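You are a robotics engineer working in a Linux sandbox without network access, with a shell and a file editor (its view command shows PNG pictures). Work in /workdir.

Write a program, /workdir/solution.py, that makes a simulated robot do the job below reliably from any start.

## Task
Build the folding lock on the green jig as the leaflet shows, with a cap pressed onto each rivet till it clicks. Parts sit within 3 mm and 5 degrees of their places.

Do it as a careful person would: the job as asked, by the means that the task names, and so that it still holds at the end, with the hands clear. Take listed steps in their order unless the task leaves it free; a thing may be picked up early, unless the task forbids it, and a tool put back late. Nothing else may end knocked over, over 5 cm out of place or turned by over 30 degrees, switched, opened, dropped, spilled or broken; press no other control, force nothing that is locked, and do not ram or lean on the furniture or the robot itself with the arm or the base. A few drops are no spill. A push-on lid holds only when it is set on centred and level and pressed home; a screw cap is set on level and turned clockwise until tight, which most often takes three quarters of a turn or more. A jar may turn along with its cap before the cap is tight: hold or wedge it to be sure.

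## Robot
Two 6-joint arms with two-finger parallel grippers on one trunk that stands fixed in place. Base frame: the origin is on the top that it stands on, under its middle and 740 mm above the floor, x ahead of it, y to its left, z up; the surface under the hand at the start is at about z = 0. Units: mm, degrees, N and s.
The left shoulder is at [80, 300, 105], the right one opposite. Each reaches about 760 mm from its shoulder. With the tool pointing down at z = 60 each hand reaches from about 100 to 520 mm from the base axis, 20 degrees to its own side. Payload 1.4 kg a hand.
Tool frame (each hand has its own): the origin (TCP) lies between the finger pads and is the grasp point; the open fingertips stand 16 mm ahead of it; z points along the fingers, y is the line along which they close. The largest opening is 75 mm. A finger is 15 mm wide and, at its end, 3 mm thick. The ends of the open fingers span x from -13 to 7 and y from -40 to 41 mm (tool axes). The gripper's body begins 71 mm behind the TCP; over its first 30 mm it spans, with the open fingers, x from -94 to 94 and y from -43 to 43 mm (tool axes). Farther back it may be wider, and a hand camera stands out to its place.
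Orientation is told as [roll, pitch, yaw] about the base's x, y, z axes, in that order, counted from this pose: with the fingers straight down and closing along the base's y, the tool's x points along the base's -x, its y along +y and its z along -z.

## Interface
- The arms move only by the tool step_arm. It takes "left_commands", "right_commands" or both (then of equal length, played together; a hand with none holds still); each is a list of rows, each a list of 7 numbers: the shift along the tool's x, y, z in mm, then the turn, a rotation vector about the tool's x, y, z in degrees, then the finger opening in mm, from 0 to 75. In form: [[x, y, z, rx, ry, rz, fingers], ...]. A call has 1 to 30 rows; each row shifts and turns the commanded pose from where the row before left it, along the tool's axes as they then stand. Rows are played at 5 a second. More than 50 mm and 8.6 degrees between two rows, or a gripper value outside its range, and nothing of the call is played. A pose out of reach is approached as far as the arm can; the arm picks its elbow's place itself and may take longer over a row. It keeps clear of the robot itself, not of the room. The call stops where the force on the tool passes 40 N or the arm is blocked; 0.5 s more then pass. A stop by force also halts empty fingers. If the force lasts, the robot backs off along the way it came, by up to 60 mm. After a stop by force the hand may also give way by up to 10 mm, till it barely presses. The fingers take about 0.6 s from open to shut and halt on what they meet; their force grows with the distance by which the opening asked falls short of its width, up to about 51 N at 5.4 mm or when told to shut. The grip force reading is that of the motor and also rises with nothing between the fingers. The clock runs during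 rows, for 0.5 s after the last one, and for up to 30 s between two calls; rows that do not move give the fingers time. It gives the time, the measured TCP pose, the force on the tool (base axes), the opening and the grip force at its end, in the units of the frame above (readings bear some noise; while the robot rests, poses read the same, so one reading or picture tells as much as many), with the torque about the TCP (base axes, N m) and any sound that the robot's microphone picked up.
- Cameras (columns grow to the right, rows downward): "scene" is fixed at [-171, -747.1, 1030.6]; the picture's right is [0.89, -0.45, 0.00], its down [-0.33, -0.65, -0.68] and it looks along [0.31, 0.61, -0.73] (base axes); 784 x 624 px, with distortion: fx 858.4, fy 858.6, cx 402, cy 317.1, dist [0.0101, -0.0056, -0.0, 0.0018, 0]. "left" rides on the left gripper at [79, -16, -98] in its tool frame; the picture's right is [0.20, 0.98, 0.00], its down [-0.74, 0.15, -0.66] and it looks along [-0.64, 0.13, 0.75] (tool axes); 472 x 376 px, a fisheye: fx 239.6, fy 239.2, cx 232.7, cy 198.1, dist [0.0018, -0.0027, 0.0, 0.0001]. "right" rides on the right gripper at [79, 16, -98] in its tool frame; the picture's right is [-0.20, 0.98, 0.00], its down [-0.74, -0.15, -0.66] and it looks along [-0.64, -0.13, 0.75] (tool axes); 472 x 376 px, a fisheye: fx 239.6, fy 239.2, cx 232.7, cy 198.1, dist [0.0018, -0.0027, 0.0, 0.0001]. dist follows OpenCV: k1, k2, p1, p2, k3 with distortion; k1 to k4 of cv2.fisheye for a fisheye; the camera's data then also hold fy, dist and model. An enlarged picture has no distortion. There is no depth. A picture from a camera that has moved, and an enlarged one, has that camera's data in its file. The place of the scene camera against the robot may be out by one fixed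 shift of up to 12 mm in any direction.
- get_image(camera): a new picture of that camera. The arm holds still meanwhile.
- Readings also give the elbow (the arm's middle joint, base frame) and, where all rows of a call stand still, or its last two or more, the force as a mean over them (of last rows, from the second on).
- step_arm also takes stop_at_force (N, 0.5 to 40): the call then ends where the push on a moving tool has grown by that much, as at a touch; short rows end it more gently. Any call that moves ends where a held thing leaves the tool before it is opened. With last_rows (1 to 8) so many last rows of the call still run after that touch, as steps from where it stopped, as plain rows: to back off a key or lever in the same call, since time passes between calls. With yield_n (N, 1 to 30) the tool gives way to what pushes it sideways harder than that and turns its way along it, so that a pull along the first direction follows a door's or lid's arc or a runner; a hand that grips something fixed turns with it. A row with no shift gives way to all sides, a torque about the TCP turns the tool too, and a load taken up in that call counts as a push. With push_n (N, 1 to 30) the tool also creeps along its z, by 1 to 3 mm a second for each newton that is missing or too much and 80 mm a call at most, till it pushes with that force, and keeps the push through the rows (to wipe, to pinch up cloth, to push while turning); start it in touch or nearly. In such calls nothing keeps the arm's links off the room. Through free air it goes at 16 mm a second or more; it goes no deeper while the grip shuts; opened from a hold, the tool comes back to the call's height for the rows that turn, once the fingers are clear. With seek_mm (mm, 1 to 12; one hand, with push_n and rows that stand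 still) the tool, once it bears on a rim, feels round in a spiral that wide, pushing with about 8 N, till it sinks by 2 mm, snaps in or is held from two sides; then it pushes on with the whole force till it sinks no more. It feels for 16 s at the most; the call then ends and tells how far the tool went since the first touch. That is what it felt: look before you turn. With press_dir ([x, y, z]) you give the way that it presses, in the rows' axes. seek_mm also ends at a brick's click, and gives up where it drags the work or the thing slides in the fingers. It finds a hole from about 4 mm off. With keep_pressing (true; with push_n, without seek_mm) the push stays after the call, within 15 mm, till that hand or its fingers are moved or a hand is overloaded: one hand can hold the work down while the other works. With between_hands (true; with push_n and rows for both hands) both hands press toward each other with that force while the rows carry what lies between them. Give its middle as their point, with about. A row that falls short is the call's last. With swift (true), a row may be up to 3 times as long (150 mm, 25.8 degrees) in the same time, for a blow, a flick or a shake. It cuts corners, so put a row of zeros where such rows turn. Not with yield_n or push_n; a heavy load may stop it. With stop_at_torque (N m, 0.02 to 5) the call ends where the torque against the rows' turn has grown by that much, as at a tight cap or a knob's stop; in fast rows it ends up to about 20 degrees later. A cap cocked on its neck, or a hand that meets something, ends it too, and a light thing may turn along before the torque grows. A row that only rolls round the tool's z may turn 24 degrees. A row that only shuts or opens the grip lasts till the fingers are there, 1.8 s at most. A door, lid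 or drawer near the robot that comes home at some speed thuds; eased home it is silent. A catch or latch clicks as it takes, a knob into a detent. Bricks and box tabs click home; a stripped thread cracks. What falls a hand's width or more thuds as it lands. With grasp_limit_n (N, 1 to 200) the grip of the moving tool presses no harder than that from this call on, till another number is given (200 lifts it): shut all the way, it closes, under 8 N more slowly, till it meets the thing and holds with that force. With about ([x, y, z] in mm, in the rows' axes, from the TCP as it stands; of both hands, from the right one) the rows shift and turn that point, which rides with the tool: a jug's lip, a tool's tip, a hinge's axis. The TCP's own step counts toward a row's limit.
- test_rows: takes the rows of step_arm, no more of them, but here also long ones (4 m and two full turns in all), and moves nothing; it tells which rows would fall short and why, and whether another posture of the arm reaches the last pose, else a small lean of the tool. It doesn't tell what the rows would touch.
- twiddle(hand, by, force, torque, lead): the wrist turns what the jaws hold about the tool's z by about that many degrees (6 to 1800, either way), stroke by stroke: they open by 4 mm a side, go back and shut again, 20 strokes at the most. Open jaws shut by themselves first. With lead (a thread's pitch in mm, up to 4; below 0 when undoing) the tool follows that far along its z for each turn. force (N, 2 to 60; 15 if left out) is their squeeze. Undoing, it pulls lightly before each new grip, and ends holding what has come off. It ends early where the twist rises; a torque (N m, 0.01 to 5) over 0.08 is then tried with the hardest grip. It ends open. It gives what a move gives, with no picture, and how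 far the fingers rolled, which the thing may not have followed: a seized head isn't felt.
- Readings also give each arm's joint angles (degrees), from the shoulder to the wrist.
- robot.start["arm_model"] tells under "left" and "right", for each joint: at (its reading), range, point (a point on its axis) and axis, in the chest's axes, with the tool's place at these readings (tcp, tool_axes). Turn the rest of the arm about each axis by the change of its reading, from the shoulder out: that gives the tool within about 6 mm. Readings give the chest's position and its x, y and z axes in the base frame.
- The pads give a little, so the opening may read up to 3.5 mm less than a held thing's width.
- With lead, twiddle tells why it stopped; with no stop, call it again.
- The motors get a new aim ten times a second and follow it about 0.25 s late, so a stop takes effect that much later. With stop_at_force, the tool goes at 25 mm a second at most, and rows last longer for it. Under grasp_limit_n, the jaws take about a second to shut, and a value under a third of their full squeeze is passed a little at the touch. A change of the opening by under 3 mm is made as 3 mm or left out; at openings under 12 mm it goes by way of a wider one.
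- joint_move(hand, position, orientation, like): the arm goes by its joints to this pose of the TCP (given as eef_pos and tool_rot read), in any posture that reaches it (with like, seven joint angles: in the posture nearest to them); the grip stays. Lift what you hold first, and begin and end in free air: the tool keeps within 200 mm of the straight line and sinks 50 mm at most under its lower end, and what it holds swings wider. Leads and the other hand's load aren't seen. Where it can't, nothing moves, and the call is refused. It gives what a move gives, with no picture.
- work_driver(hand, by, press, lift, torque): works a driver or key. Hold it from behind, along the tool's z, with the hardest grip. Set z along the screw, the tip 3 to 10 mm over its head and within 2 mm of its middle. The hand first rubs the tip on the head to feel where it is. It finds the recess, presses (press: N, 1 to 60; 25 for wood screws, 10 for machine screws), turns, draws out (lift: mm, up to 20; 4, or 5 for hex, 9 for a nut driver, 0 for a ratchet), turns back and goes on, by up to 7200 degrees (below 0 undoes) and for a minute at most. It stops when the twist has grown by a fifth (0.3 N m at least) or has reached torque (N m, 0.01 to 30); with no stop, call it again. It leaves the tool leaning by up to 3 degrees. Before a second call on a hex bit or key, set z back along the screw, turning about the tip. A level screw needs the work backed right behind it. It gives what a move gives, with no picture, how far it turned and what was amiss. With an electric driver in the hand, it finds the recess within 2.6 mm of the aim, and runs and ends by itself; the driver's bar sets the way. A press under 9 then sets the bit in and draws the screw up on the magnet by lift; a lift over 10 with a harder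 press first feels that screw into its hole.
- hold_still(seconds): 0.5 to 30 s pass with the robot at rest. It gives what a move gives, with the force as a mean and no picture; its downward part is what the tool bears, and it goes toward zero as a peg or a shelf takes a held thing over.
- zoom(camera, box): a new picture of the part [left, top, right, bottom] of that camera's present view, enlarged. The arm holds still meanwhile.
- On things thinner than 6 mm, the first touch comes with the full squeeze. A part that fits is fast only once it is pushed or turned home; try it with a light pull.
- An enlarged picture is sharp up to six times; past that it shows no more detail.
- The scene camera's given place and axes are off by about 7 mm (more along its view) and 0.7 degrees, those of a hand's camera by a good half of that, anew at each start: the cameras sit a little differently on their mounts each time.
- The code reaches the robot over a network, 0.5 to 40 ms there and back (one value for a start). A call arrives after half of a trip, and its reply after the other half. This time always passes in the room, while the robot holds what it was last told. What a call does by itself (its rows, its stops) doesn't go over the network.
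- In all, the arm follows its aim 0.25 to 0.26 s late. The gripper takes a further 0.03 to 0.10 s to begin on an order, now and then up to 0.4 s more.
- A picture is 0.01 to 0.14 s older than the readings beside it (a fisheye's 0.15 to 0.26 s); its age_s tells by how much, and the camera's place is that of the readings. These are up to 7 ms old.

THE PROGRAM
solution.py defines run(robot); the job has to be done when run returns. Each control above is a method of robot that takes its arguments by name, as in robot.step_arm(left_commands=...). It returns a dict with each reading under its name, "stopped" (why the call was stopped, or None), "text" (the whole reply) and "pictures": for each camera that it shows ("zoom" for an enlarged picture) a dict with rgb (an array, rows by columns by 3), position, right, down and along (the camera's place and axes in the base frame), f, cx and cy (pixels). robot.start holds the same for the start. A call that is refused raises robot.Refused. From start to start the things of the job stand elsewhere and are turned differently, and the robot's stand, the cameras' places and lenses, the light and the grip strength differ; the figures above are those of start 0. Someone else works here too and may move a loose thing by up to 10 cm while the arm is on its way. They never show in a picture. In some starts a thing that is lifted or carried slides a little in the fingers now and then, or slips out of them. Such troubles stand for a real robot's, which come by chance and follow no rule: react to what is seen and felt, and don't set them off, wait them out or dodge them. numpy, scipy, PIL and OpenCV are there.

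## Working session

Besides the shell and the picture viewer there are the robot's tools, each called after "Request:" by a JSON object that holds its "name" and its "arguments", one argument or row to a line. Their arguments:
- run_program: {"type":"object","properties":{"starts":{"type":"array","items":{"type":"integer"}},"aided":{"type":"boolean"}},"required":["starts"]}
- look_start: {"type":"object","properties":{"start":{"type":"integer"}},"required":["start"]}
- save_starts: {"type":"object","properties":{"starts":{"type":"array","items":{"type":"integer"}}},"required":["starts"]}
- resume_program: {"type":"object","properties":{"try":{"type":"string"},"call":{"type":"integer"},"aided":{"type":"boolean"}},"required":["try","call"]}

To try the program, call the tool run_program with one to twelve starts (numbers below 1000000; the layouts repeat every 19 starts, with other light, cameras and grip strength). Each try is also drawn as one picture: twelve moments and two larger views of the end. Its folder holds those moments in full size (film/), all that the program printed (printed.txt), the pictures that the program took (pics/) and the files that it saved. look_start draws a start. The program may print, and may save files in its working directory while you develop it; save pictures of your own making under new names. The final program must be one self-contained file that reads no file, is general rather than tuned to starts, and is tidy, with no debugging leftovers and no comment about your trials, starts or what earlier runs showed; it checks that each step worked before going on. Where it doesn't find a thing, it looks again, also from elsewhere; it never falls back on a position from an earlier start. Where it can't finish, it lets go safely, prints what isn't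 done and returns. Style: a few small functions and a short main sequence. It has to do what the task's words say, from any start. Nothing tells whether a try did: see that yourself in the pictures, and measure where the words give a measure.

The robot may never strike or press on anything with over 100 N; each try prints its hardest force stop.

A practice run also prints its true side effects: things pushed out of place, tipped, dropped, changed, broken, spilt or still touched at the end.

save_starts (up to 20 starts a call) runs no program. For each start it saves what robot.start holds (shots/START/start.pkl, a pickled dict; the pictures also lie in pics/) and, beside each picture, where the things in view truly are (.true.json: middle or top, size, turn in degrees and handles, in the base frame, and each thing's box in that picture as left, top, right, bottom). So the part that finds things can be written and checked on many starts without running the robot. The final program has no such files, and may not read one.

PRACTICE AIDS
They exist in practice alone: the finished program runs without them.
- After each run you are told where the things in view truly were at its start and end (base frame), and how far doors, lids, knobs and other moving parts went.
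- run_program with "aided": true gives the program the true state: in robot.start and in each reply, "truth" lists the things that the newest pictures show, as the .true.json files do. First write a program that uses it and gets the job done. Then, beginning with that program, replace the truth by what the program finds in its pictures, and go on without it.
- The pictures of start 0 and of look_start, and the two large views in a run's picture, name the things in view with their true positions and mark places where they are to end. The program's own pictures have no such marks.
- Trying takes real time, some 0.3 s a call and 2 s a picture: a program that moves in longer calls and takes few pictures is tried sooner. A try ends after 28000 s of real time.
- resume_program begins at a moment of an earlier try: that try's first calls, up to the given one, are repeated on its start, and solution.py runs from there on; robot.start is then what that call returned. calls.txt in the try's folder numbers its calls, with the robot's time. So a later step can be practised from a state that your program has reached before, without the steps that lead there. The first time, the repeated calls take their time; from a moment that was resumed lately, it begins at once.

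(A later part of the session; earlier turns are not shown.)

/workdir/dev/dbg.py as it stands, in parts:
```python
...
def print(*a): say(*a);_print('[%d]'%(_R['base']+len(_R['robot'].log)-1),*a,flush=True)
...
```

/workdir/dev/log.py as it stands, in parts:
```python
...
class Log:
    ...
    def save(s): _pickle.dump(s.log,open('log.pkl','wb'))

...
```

View /workdir/runs/031_start121/film.png

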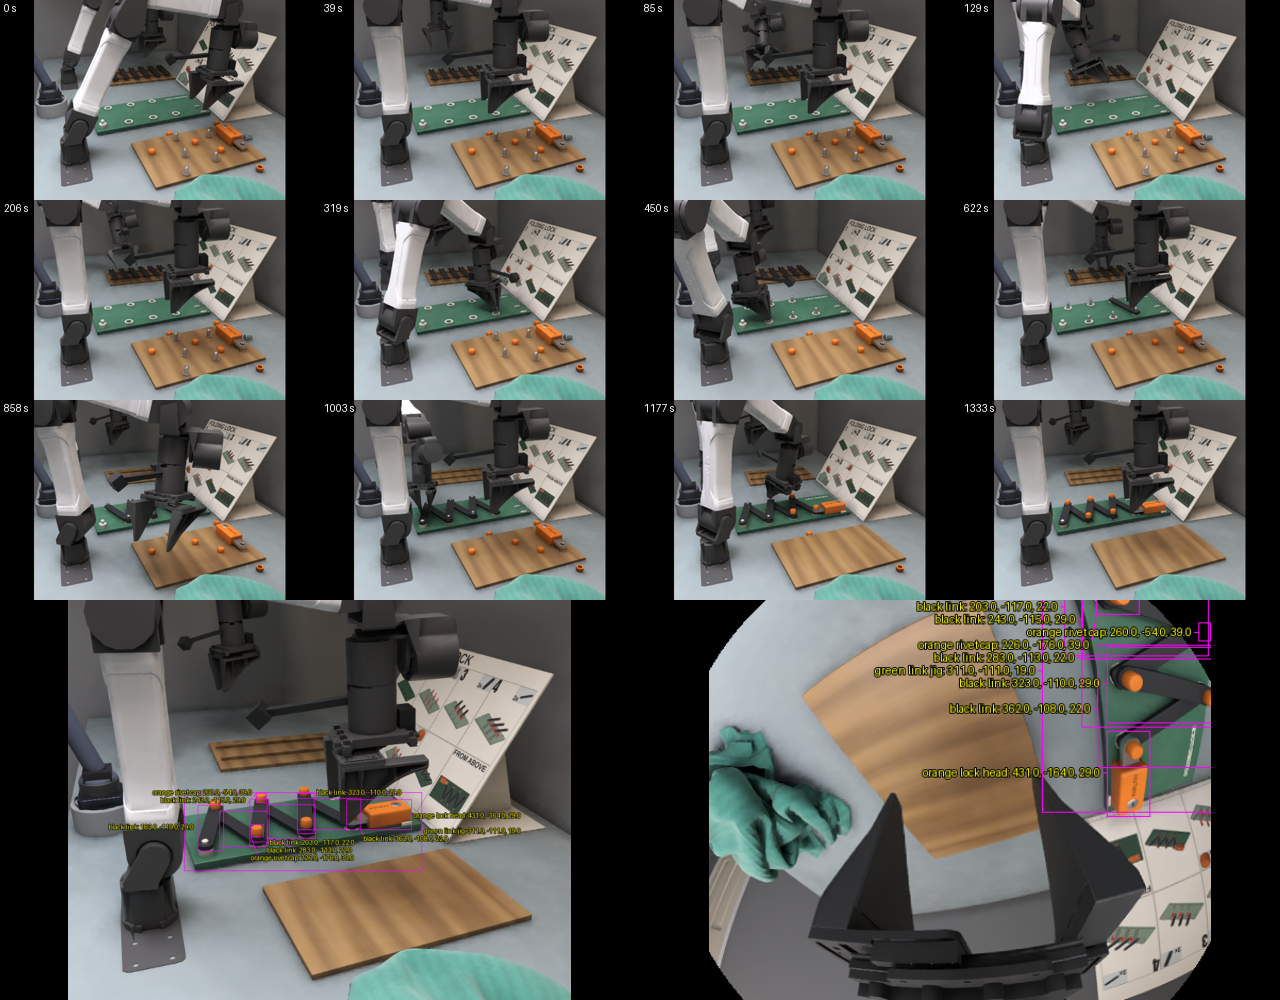

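```bash
cd /workdir && md5sum solution.py runs/031_start113/solution.py && wc -l solution.py && ls runs | tail -12 && ls runs/031_start113 runs/031_start113/film && for s in 113 114 115 116 117 118 119 120 121 122; do echo "== $s"; cat runs/031_start$s/printed.txt | tail -12; done
```

```text
2c488be62b042d307f0077f5553fe376  solution.py
2c488be62b042d307f0077f5553fe376  runs/031_start113/solution.py
1710 solution.py
030_start92
030_start93
031_start113
031_start114
031_start115
031_start116
031_start117
031_start118
031_start119
031_start120
031_start121
031_start122
runs/031_start113:
calls.txt
film
film.png
pics
printed.txt
solution.py

runs/031_start113/film:
00_0s.png
01_39s.png
02_88s.png
03_131s.png
04_201s.png
05_311s.png
06_384s.png
07_531s.png
08_735s.png
09_911s.png
10_1074s.png
11_1216s.png
== 113
All parts are in their places.
== 114
All parts are in their places.
== 115
Trouble: stopped in row 5 (left hand): the held thing left the tool; the commanded pose is now the measured one
Trouble: the link is not between the fingers
Trouble: stopped in row 5 (left hand): the held thing left the tool; the commanded pose is now the measured one
Trouble: the lock head is not between the fingers
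All parts are in their places.
== 116
All parts are in their places.
== 117
Trouble: stopped in row 5 (left hand): the held thing left the tool; the commanded pose is now the measured one
Trouble: the link is not between the fingers
Trouble: stopped in row 5 (right hand): the held thing left the tool; the commanded pose is now the measured one
Trouble: the link is not between the fingers
All parts are in their places.
== 118
Trouble: a cap is no longer where it was
All parts are in their places.
== 119
All parts are in their places.
== 120
Trouble: a cap is no longer where it was
All parts are in their places.
== 121
Trouble: no link could be gripped
All parts are in their places.
== 122
All parts are in their places.
```

```bash
cd /workdir && grep -nE "open\(|truth|pickle|imwrite|imread|\.save\(|np\.load|import " solution.py | head -30; echo ---; grep -niE "#.*(start [0-9]|trial|earlier run|tried|debug|TODO)" solution.py | head; echo ---; tail -90 solution.py
```

```text
2:from contextlib import suppress
3:from copy import copy
4:from dataclasses import dataclass
5:from functools import lru_cache
6:from itertools import product
8:import cv2
9:import numpy as np
10:from scipy.optimize import least_squares
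11:from scipy.spatial import ConvexHull, cKDTree
12:from scipy.spatial.transform import Rotation
---
---
    """Takes off what lies loose on the lock. After that, and before the first cap, all that is built is inspected."""
    lock, doubt = carry(bench.jig, np.vstack([slot.corners for slot in SLOTS])), bench.open_slots == CAP_SLOTS
    while put_aside(bench, near(bench, lock, 4)):
        doubt = True
    if doubt and inspect(bench):
        raise Lost("a built part is out of its place")


def scan(bench):
    """Looks the top over, from new places each time, for the jig, what is built on it and all other parts."""
    views = [arm.look() for arm, _ in visits(bench, at_height(PLAN[::20, ::20][bench.area[::20, ::20]], 10), 170)]
    follow_jig(bench, views)
    bench.loose = []
    map_boards(bench, views)
    find_large_parts(bench, views)
    if inspect(bench):
        find_large_parts(bench, views)
    find_small_parts(bench, views)


def back_off(bench):
    """Lifts the working hand after a mishap."""
    for arm in bench.arms:
        if not arm.parked:
            if not arm.load:
                arm.set_grip(max(arm.grip, min(75, arm.opening + 12)))
            arm.glide(shift(z=max(0, 75 - arm.tool[2, 3])) @ arm.tool)
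            if arm.load:
                check_grip(arm)


def empty_hands(bench):
    if bench.holder:
        deliver(bench, Plan(bench, bench.holder.load.kind), [])


def survey(bench):
    """Finds the jig, gauges the arms on it and maps what has to be kept clear of; whether that has worked."""
    try:
        views = gauge(bench)
        map_tall_things(bench, [view.arm.locate(view) for view in views])
        return True
    except (Trouble, bench.robot.Refused) as trouble:
        print("Trouble:", trouble)
        return False


def build(bench, mishaps=40):
    """Fills the slots in their order. After a mishap the hand backs off, and if a part is lost the top is looked over anew."""
    lost, shaken = not bench.loose, False
    while bench.open_slots and mishaps > 0 and bench.failures < 14:
        try:
            if shaken:
                back_off(bench)
            if lost:
                empty_hands(bench)
                scan(bench)
            lost = shaken = False
            if not bench.holder:
                tidy_jig(bench)
            fill(bench, bench.open_slots[0])
            bench.failures = 0
        except (Trouble, bench.robot.Refused) as trouble:
            print("Trouble:", trouble)
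            mishaps, bench.failures = mishaps - 1, bench.failures + 1
            lost, shaken = lost or isinstance(trouble, Lost), True


def withdraw(bench):
    """Sets down what is still held and takes both hands away."""
    for _ in range(3):
        with suppress(Trouble, bench.robot.Refused):
            back_off(bench)
            empty_hands(bench)
            for arm in bench.arms:
                park(bench, arm)
            break


def run(robot):
    bench, faulty = Bench(robot), []
    try:
        if any(survey(bench) for _ in range(4)):
            build(bench)
            with suppress(Trouble, robot.Refused):
                faulty = inspect(bench)
    finally:
        withdraw(bench)
    undone = [slot.name for slot in SLOTS if slot in faulty or slot not in bench.built]
    print("Not done: " + ", ".join(undone) if undone else "All parts are in their places.")
```

```bash
cd /workdir && python3 - <<'E'
from PIL import Image, ImageDraw
import glob
for s in range(113,123):
    im=Image.open(f'runs/031_start{s}/film.png'); print(s, im.size, sorted(glob.glob(f'runs/031_start{s}/film/*'))[-1], Image.open(sorted(glob.glob(f'runs/031_start{s}/film/*'))[-1]).size)
E
```

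```text
113 (1280, 1000) runs/031_start113/film/11_1216s.png (640, 400)
114 (1280, 1000) runs/031_start114/film/11_1092s.png (640, 400)
115 (1280, 1000) runs/031_start115/film/11_1630s.png (640, 400)
116 (1280, 1000) runs/031_start116/film/11_1296s.png (640, 400)
117 (1280, 1000) runs/031_start117/film/11_1686s.png (640, 400)
118 (1280, 1000) runs/031_start118/film/11_1240s.png (640, 400)
119 (1280, 1000) runs/031_start119/film/11_1195s.png (640, 400)
120 (1280, 1000) runs/031_start120/film/11_1570s.png (640, 400)
121 (1280, 1000) runs/031_start121/film/11_1333s.png (640, 400)
122 (1280, 1000) runs/031_start122/film/11_1219s.png (640, 400)
```

View /workdir/runs/031_start121/film.png

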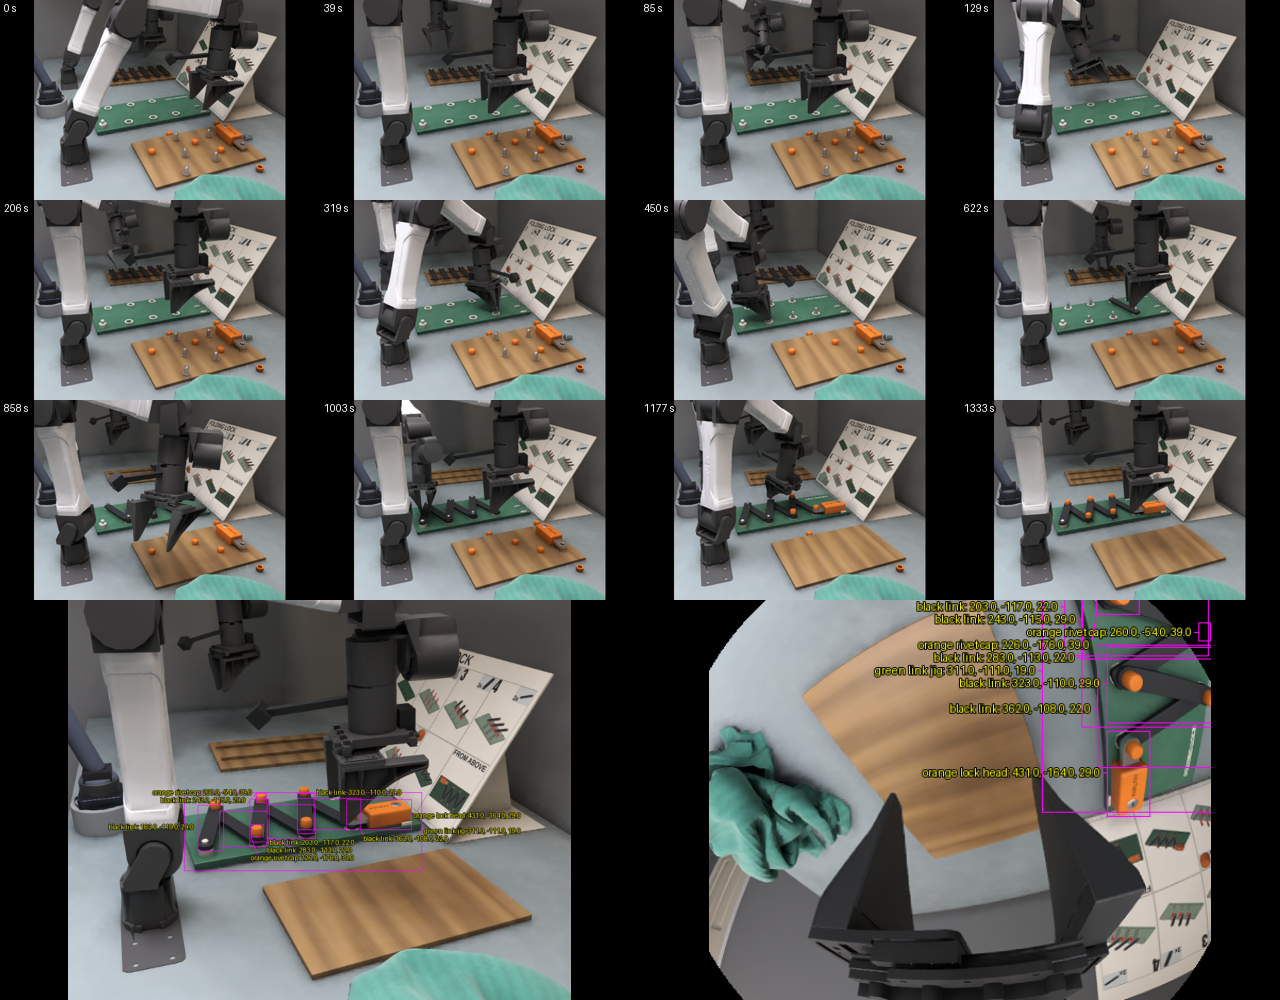

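```bash
cd /workdir && mkdir -p /tmp/endv && python3 - <<'E'
from PIL import Image, ImageDraw
ss=[113,114,115,116,117,118,119,120,122]
for k in range(3):
    M=Image.new('RGB',(1920,1200))
    for i,s in enumerate(ss[3*k:3*k+3]):
        import glob
        im=Image.open(f'runs/031_start{s}/film.png').convert('RGB').crop((0,600,1280,1000))
        last=Image.open(sorted(glob.glob(f'runs/031_start{s}/film/*'))[-1]).convert('RGB')
        M.paste(last,(0,400*i)); M.paste(im,(640,400*i))
        ImageDraw.Draw(M).text((5,400*i+5),str(s),fill=(255,255,0))
    M.save(f'/tmp/endv/m{k}.png')
E
```

```text
(no output)
```

View /tmp/endv/m0.png

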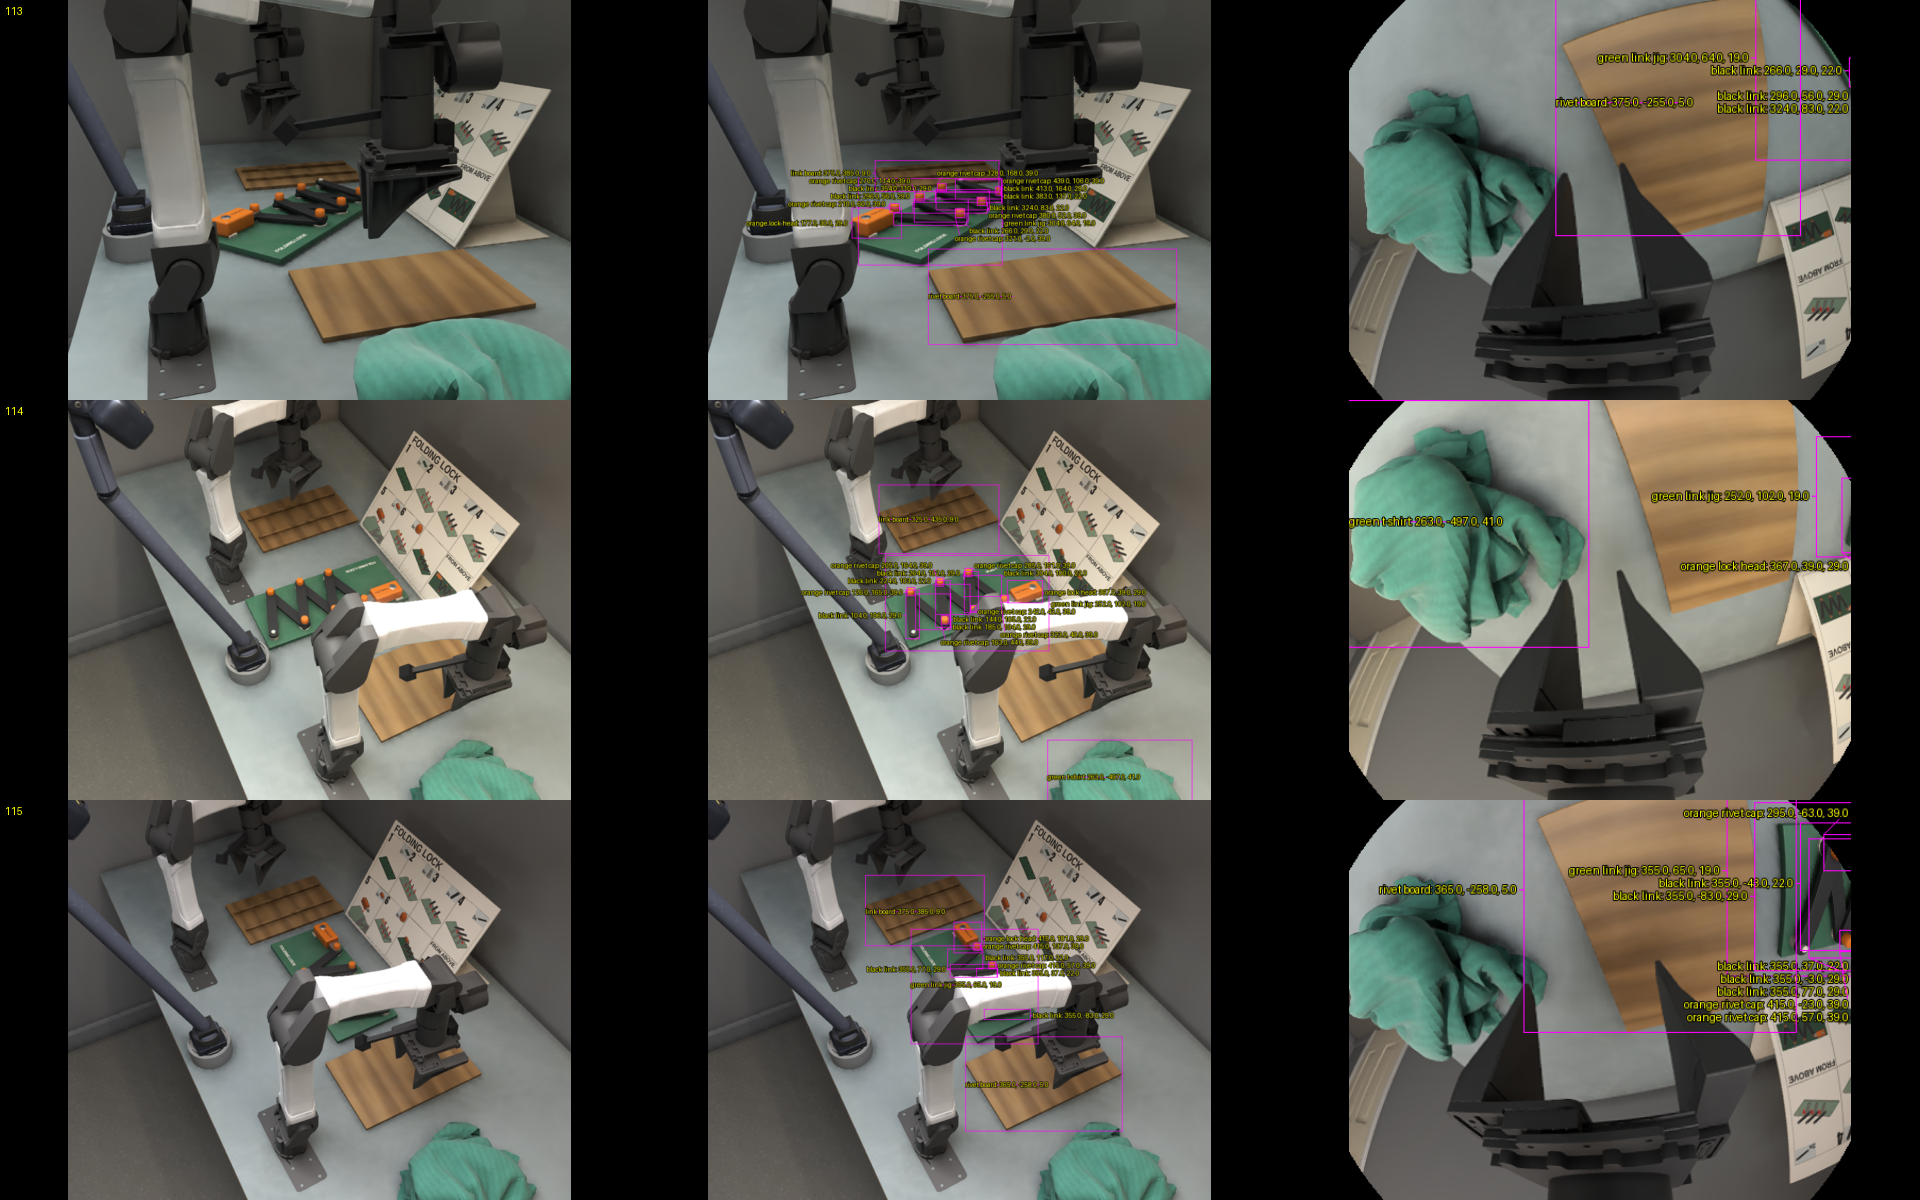

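View /tmp/endv/m1.png

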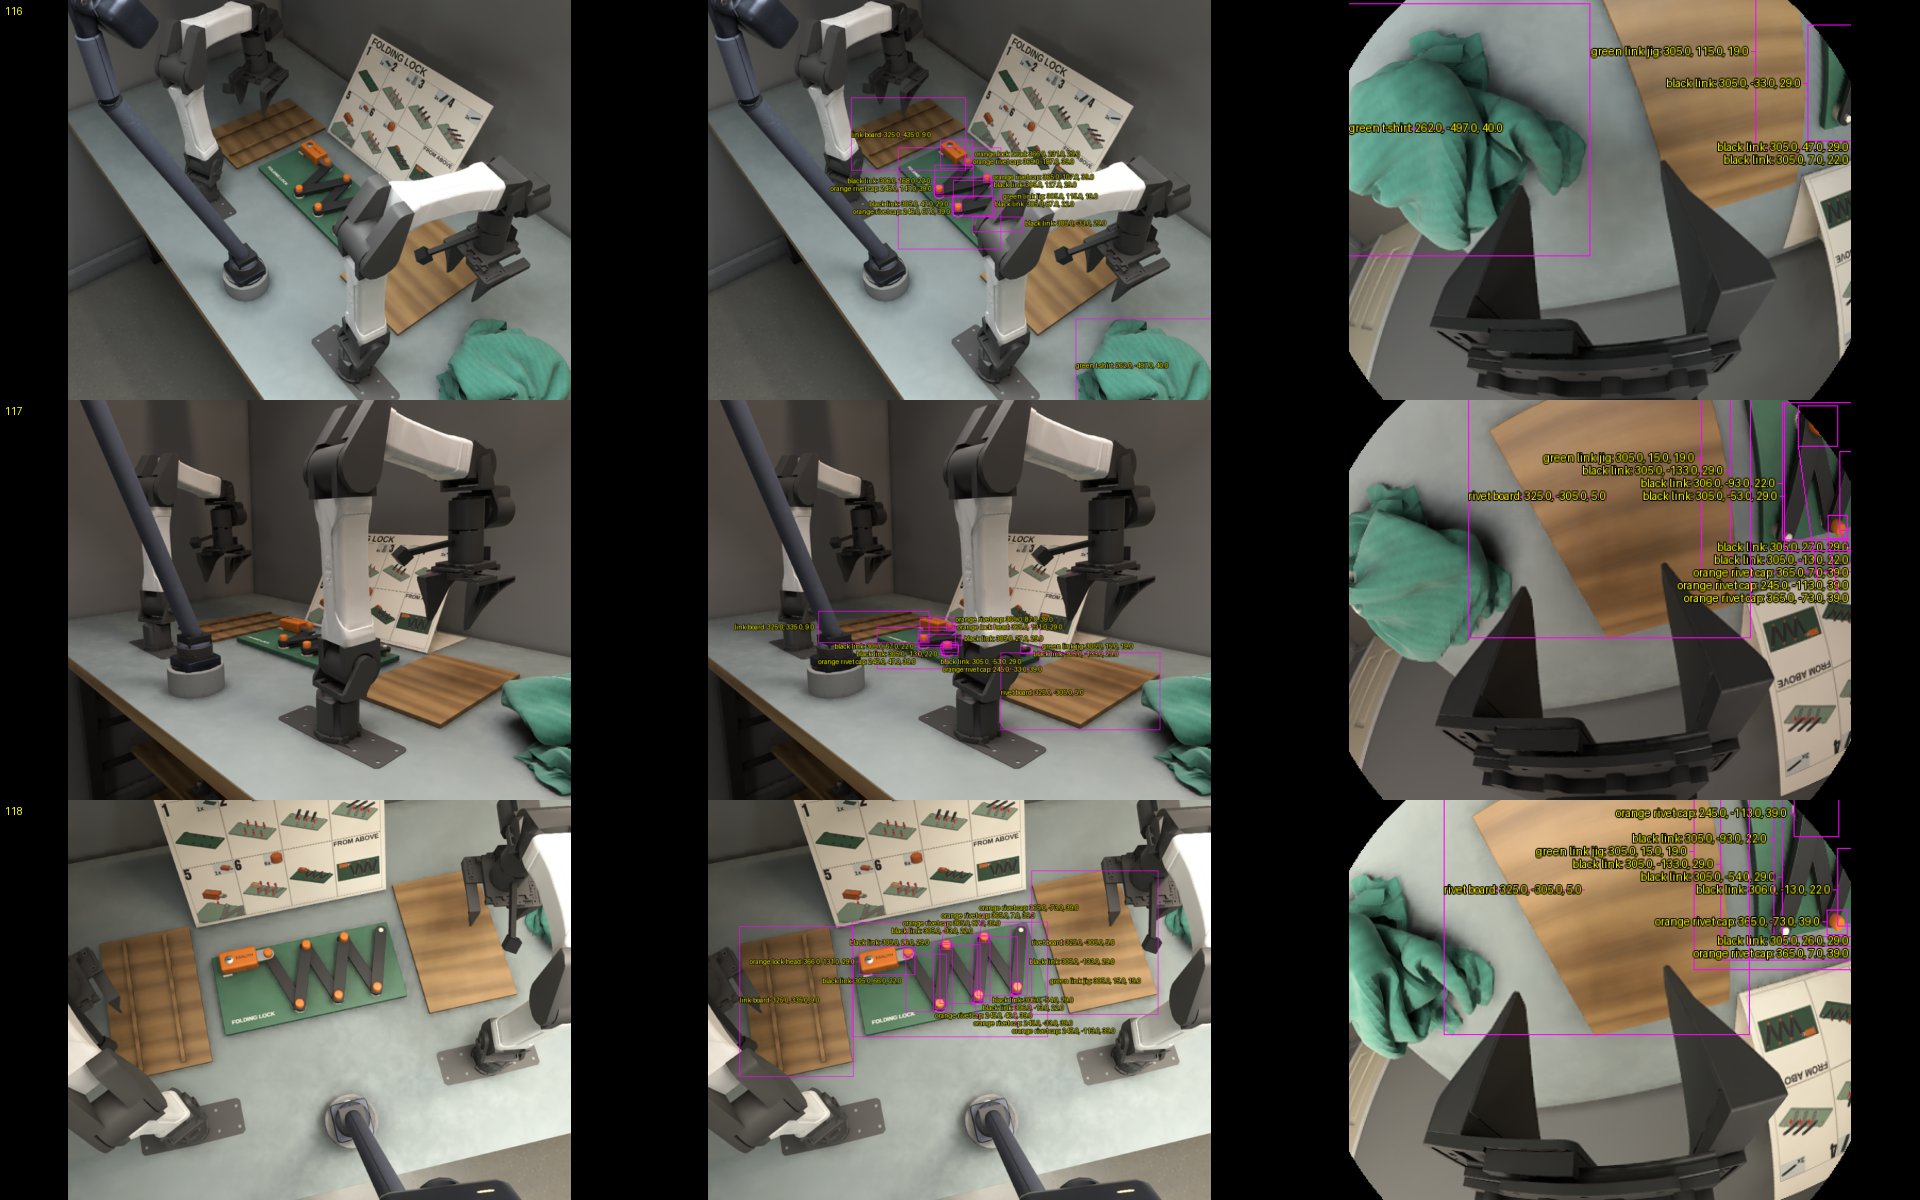

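View /tmp/endv/m2.png

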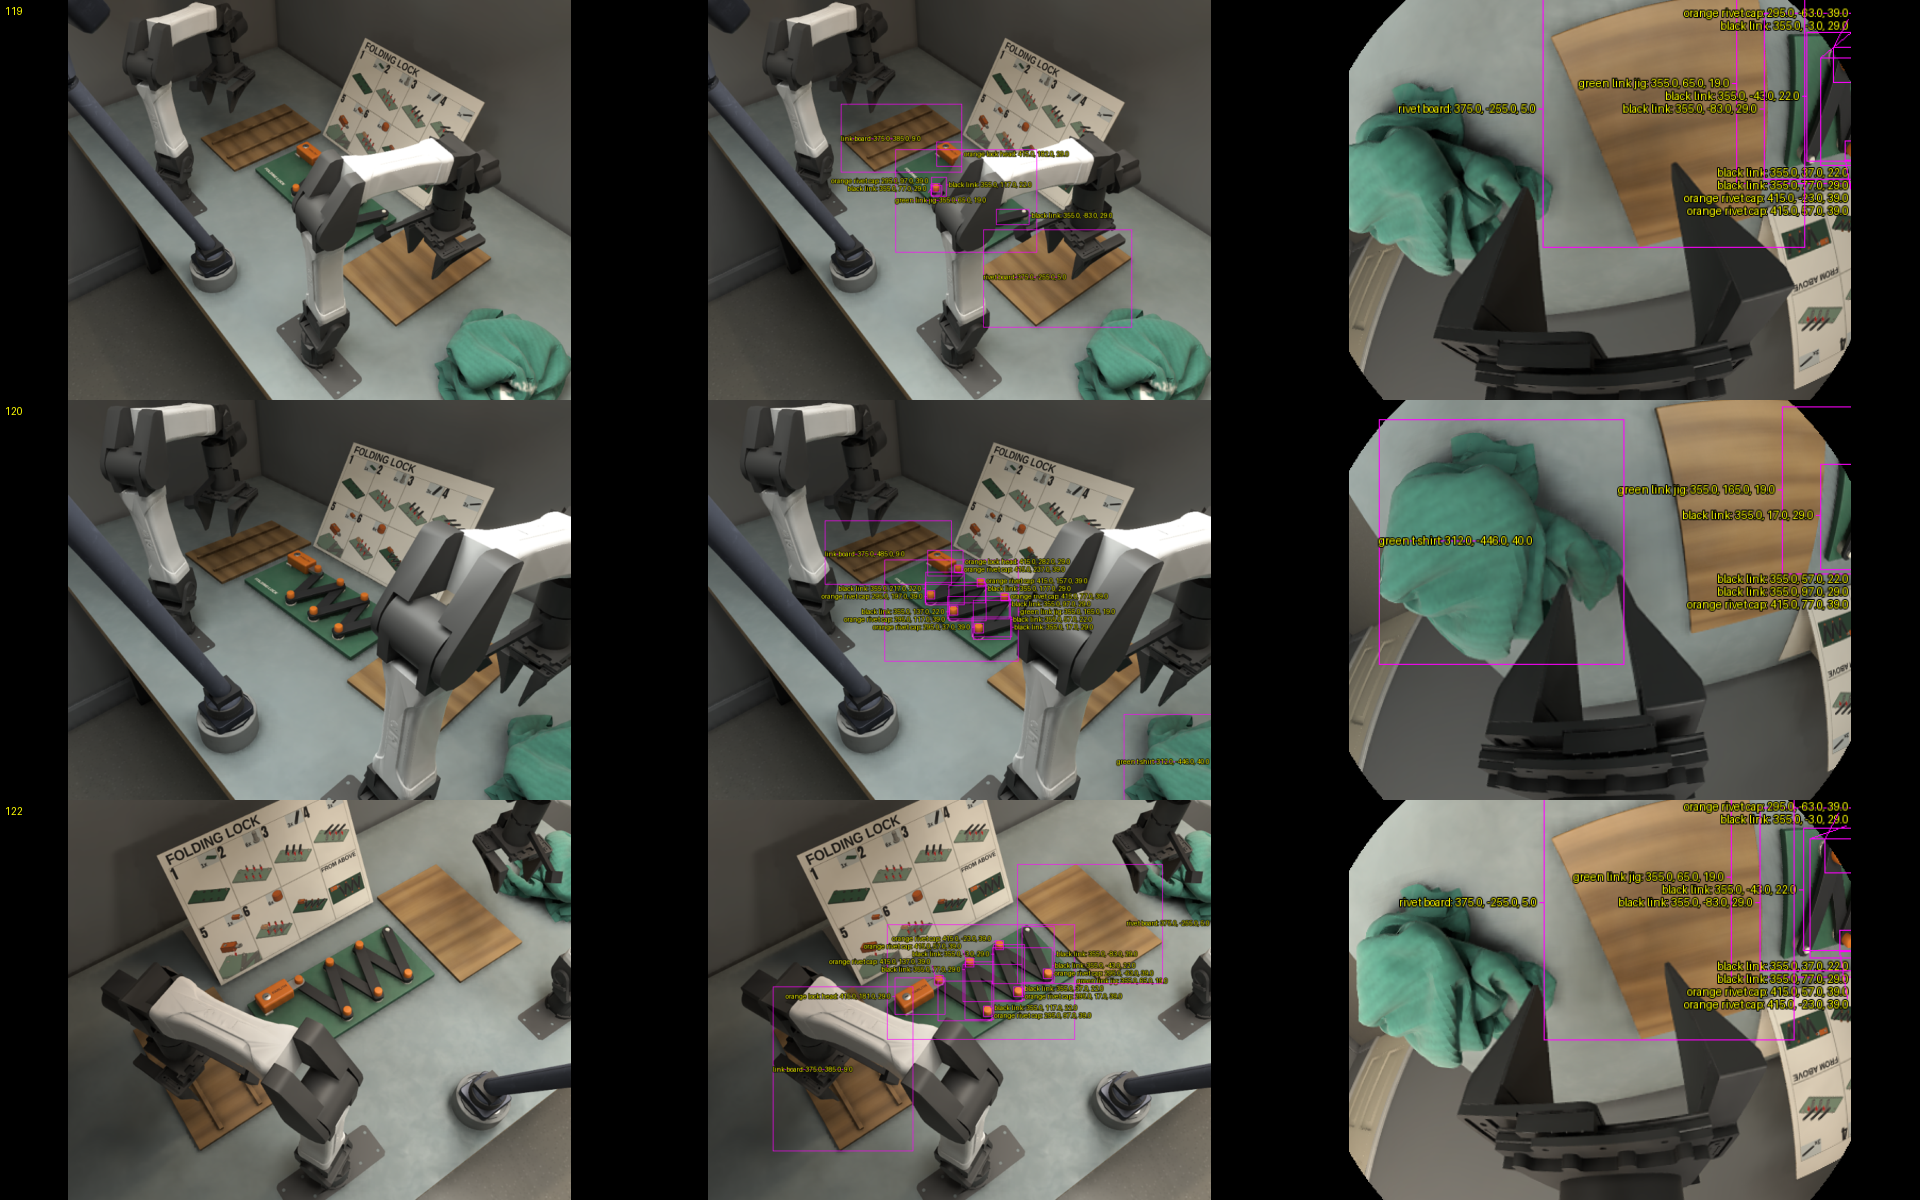

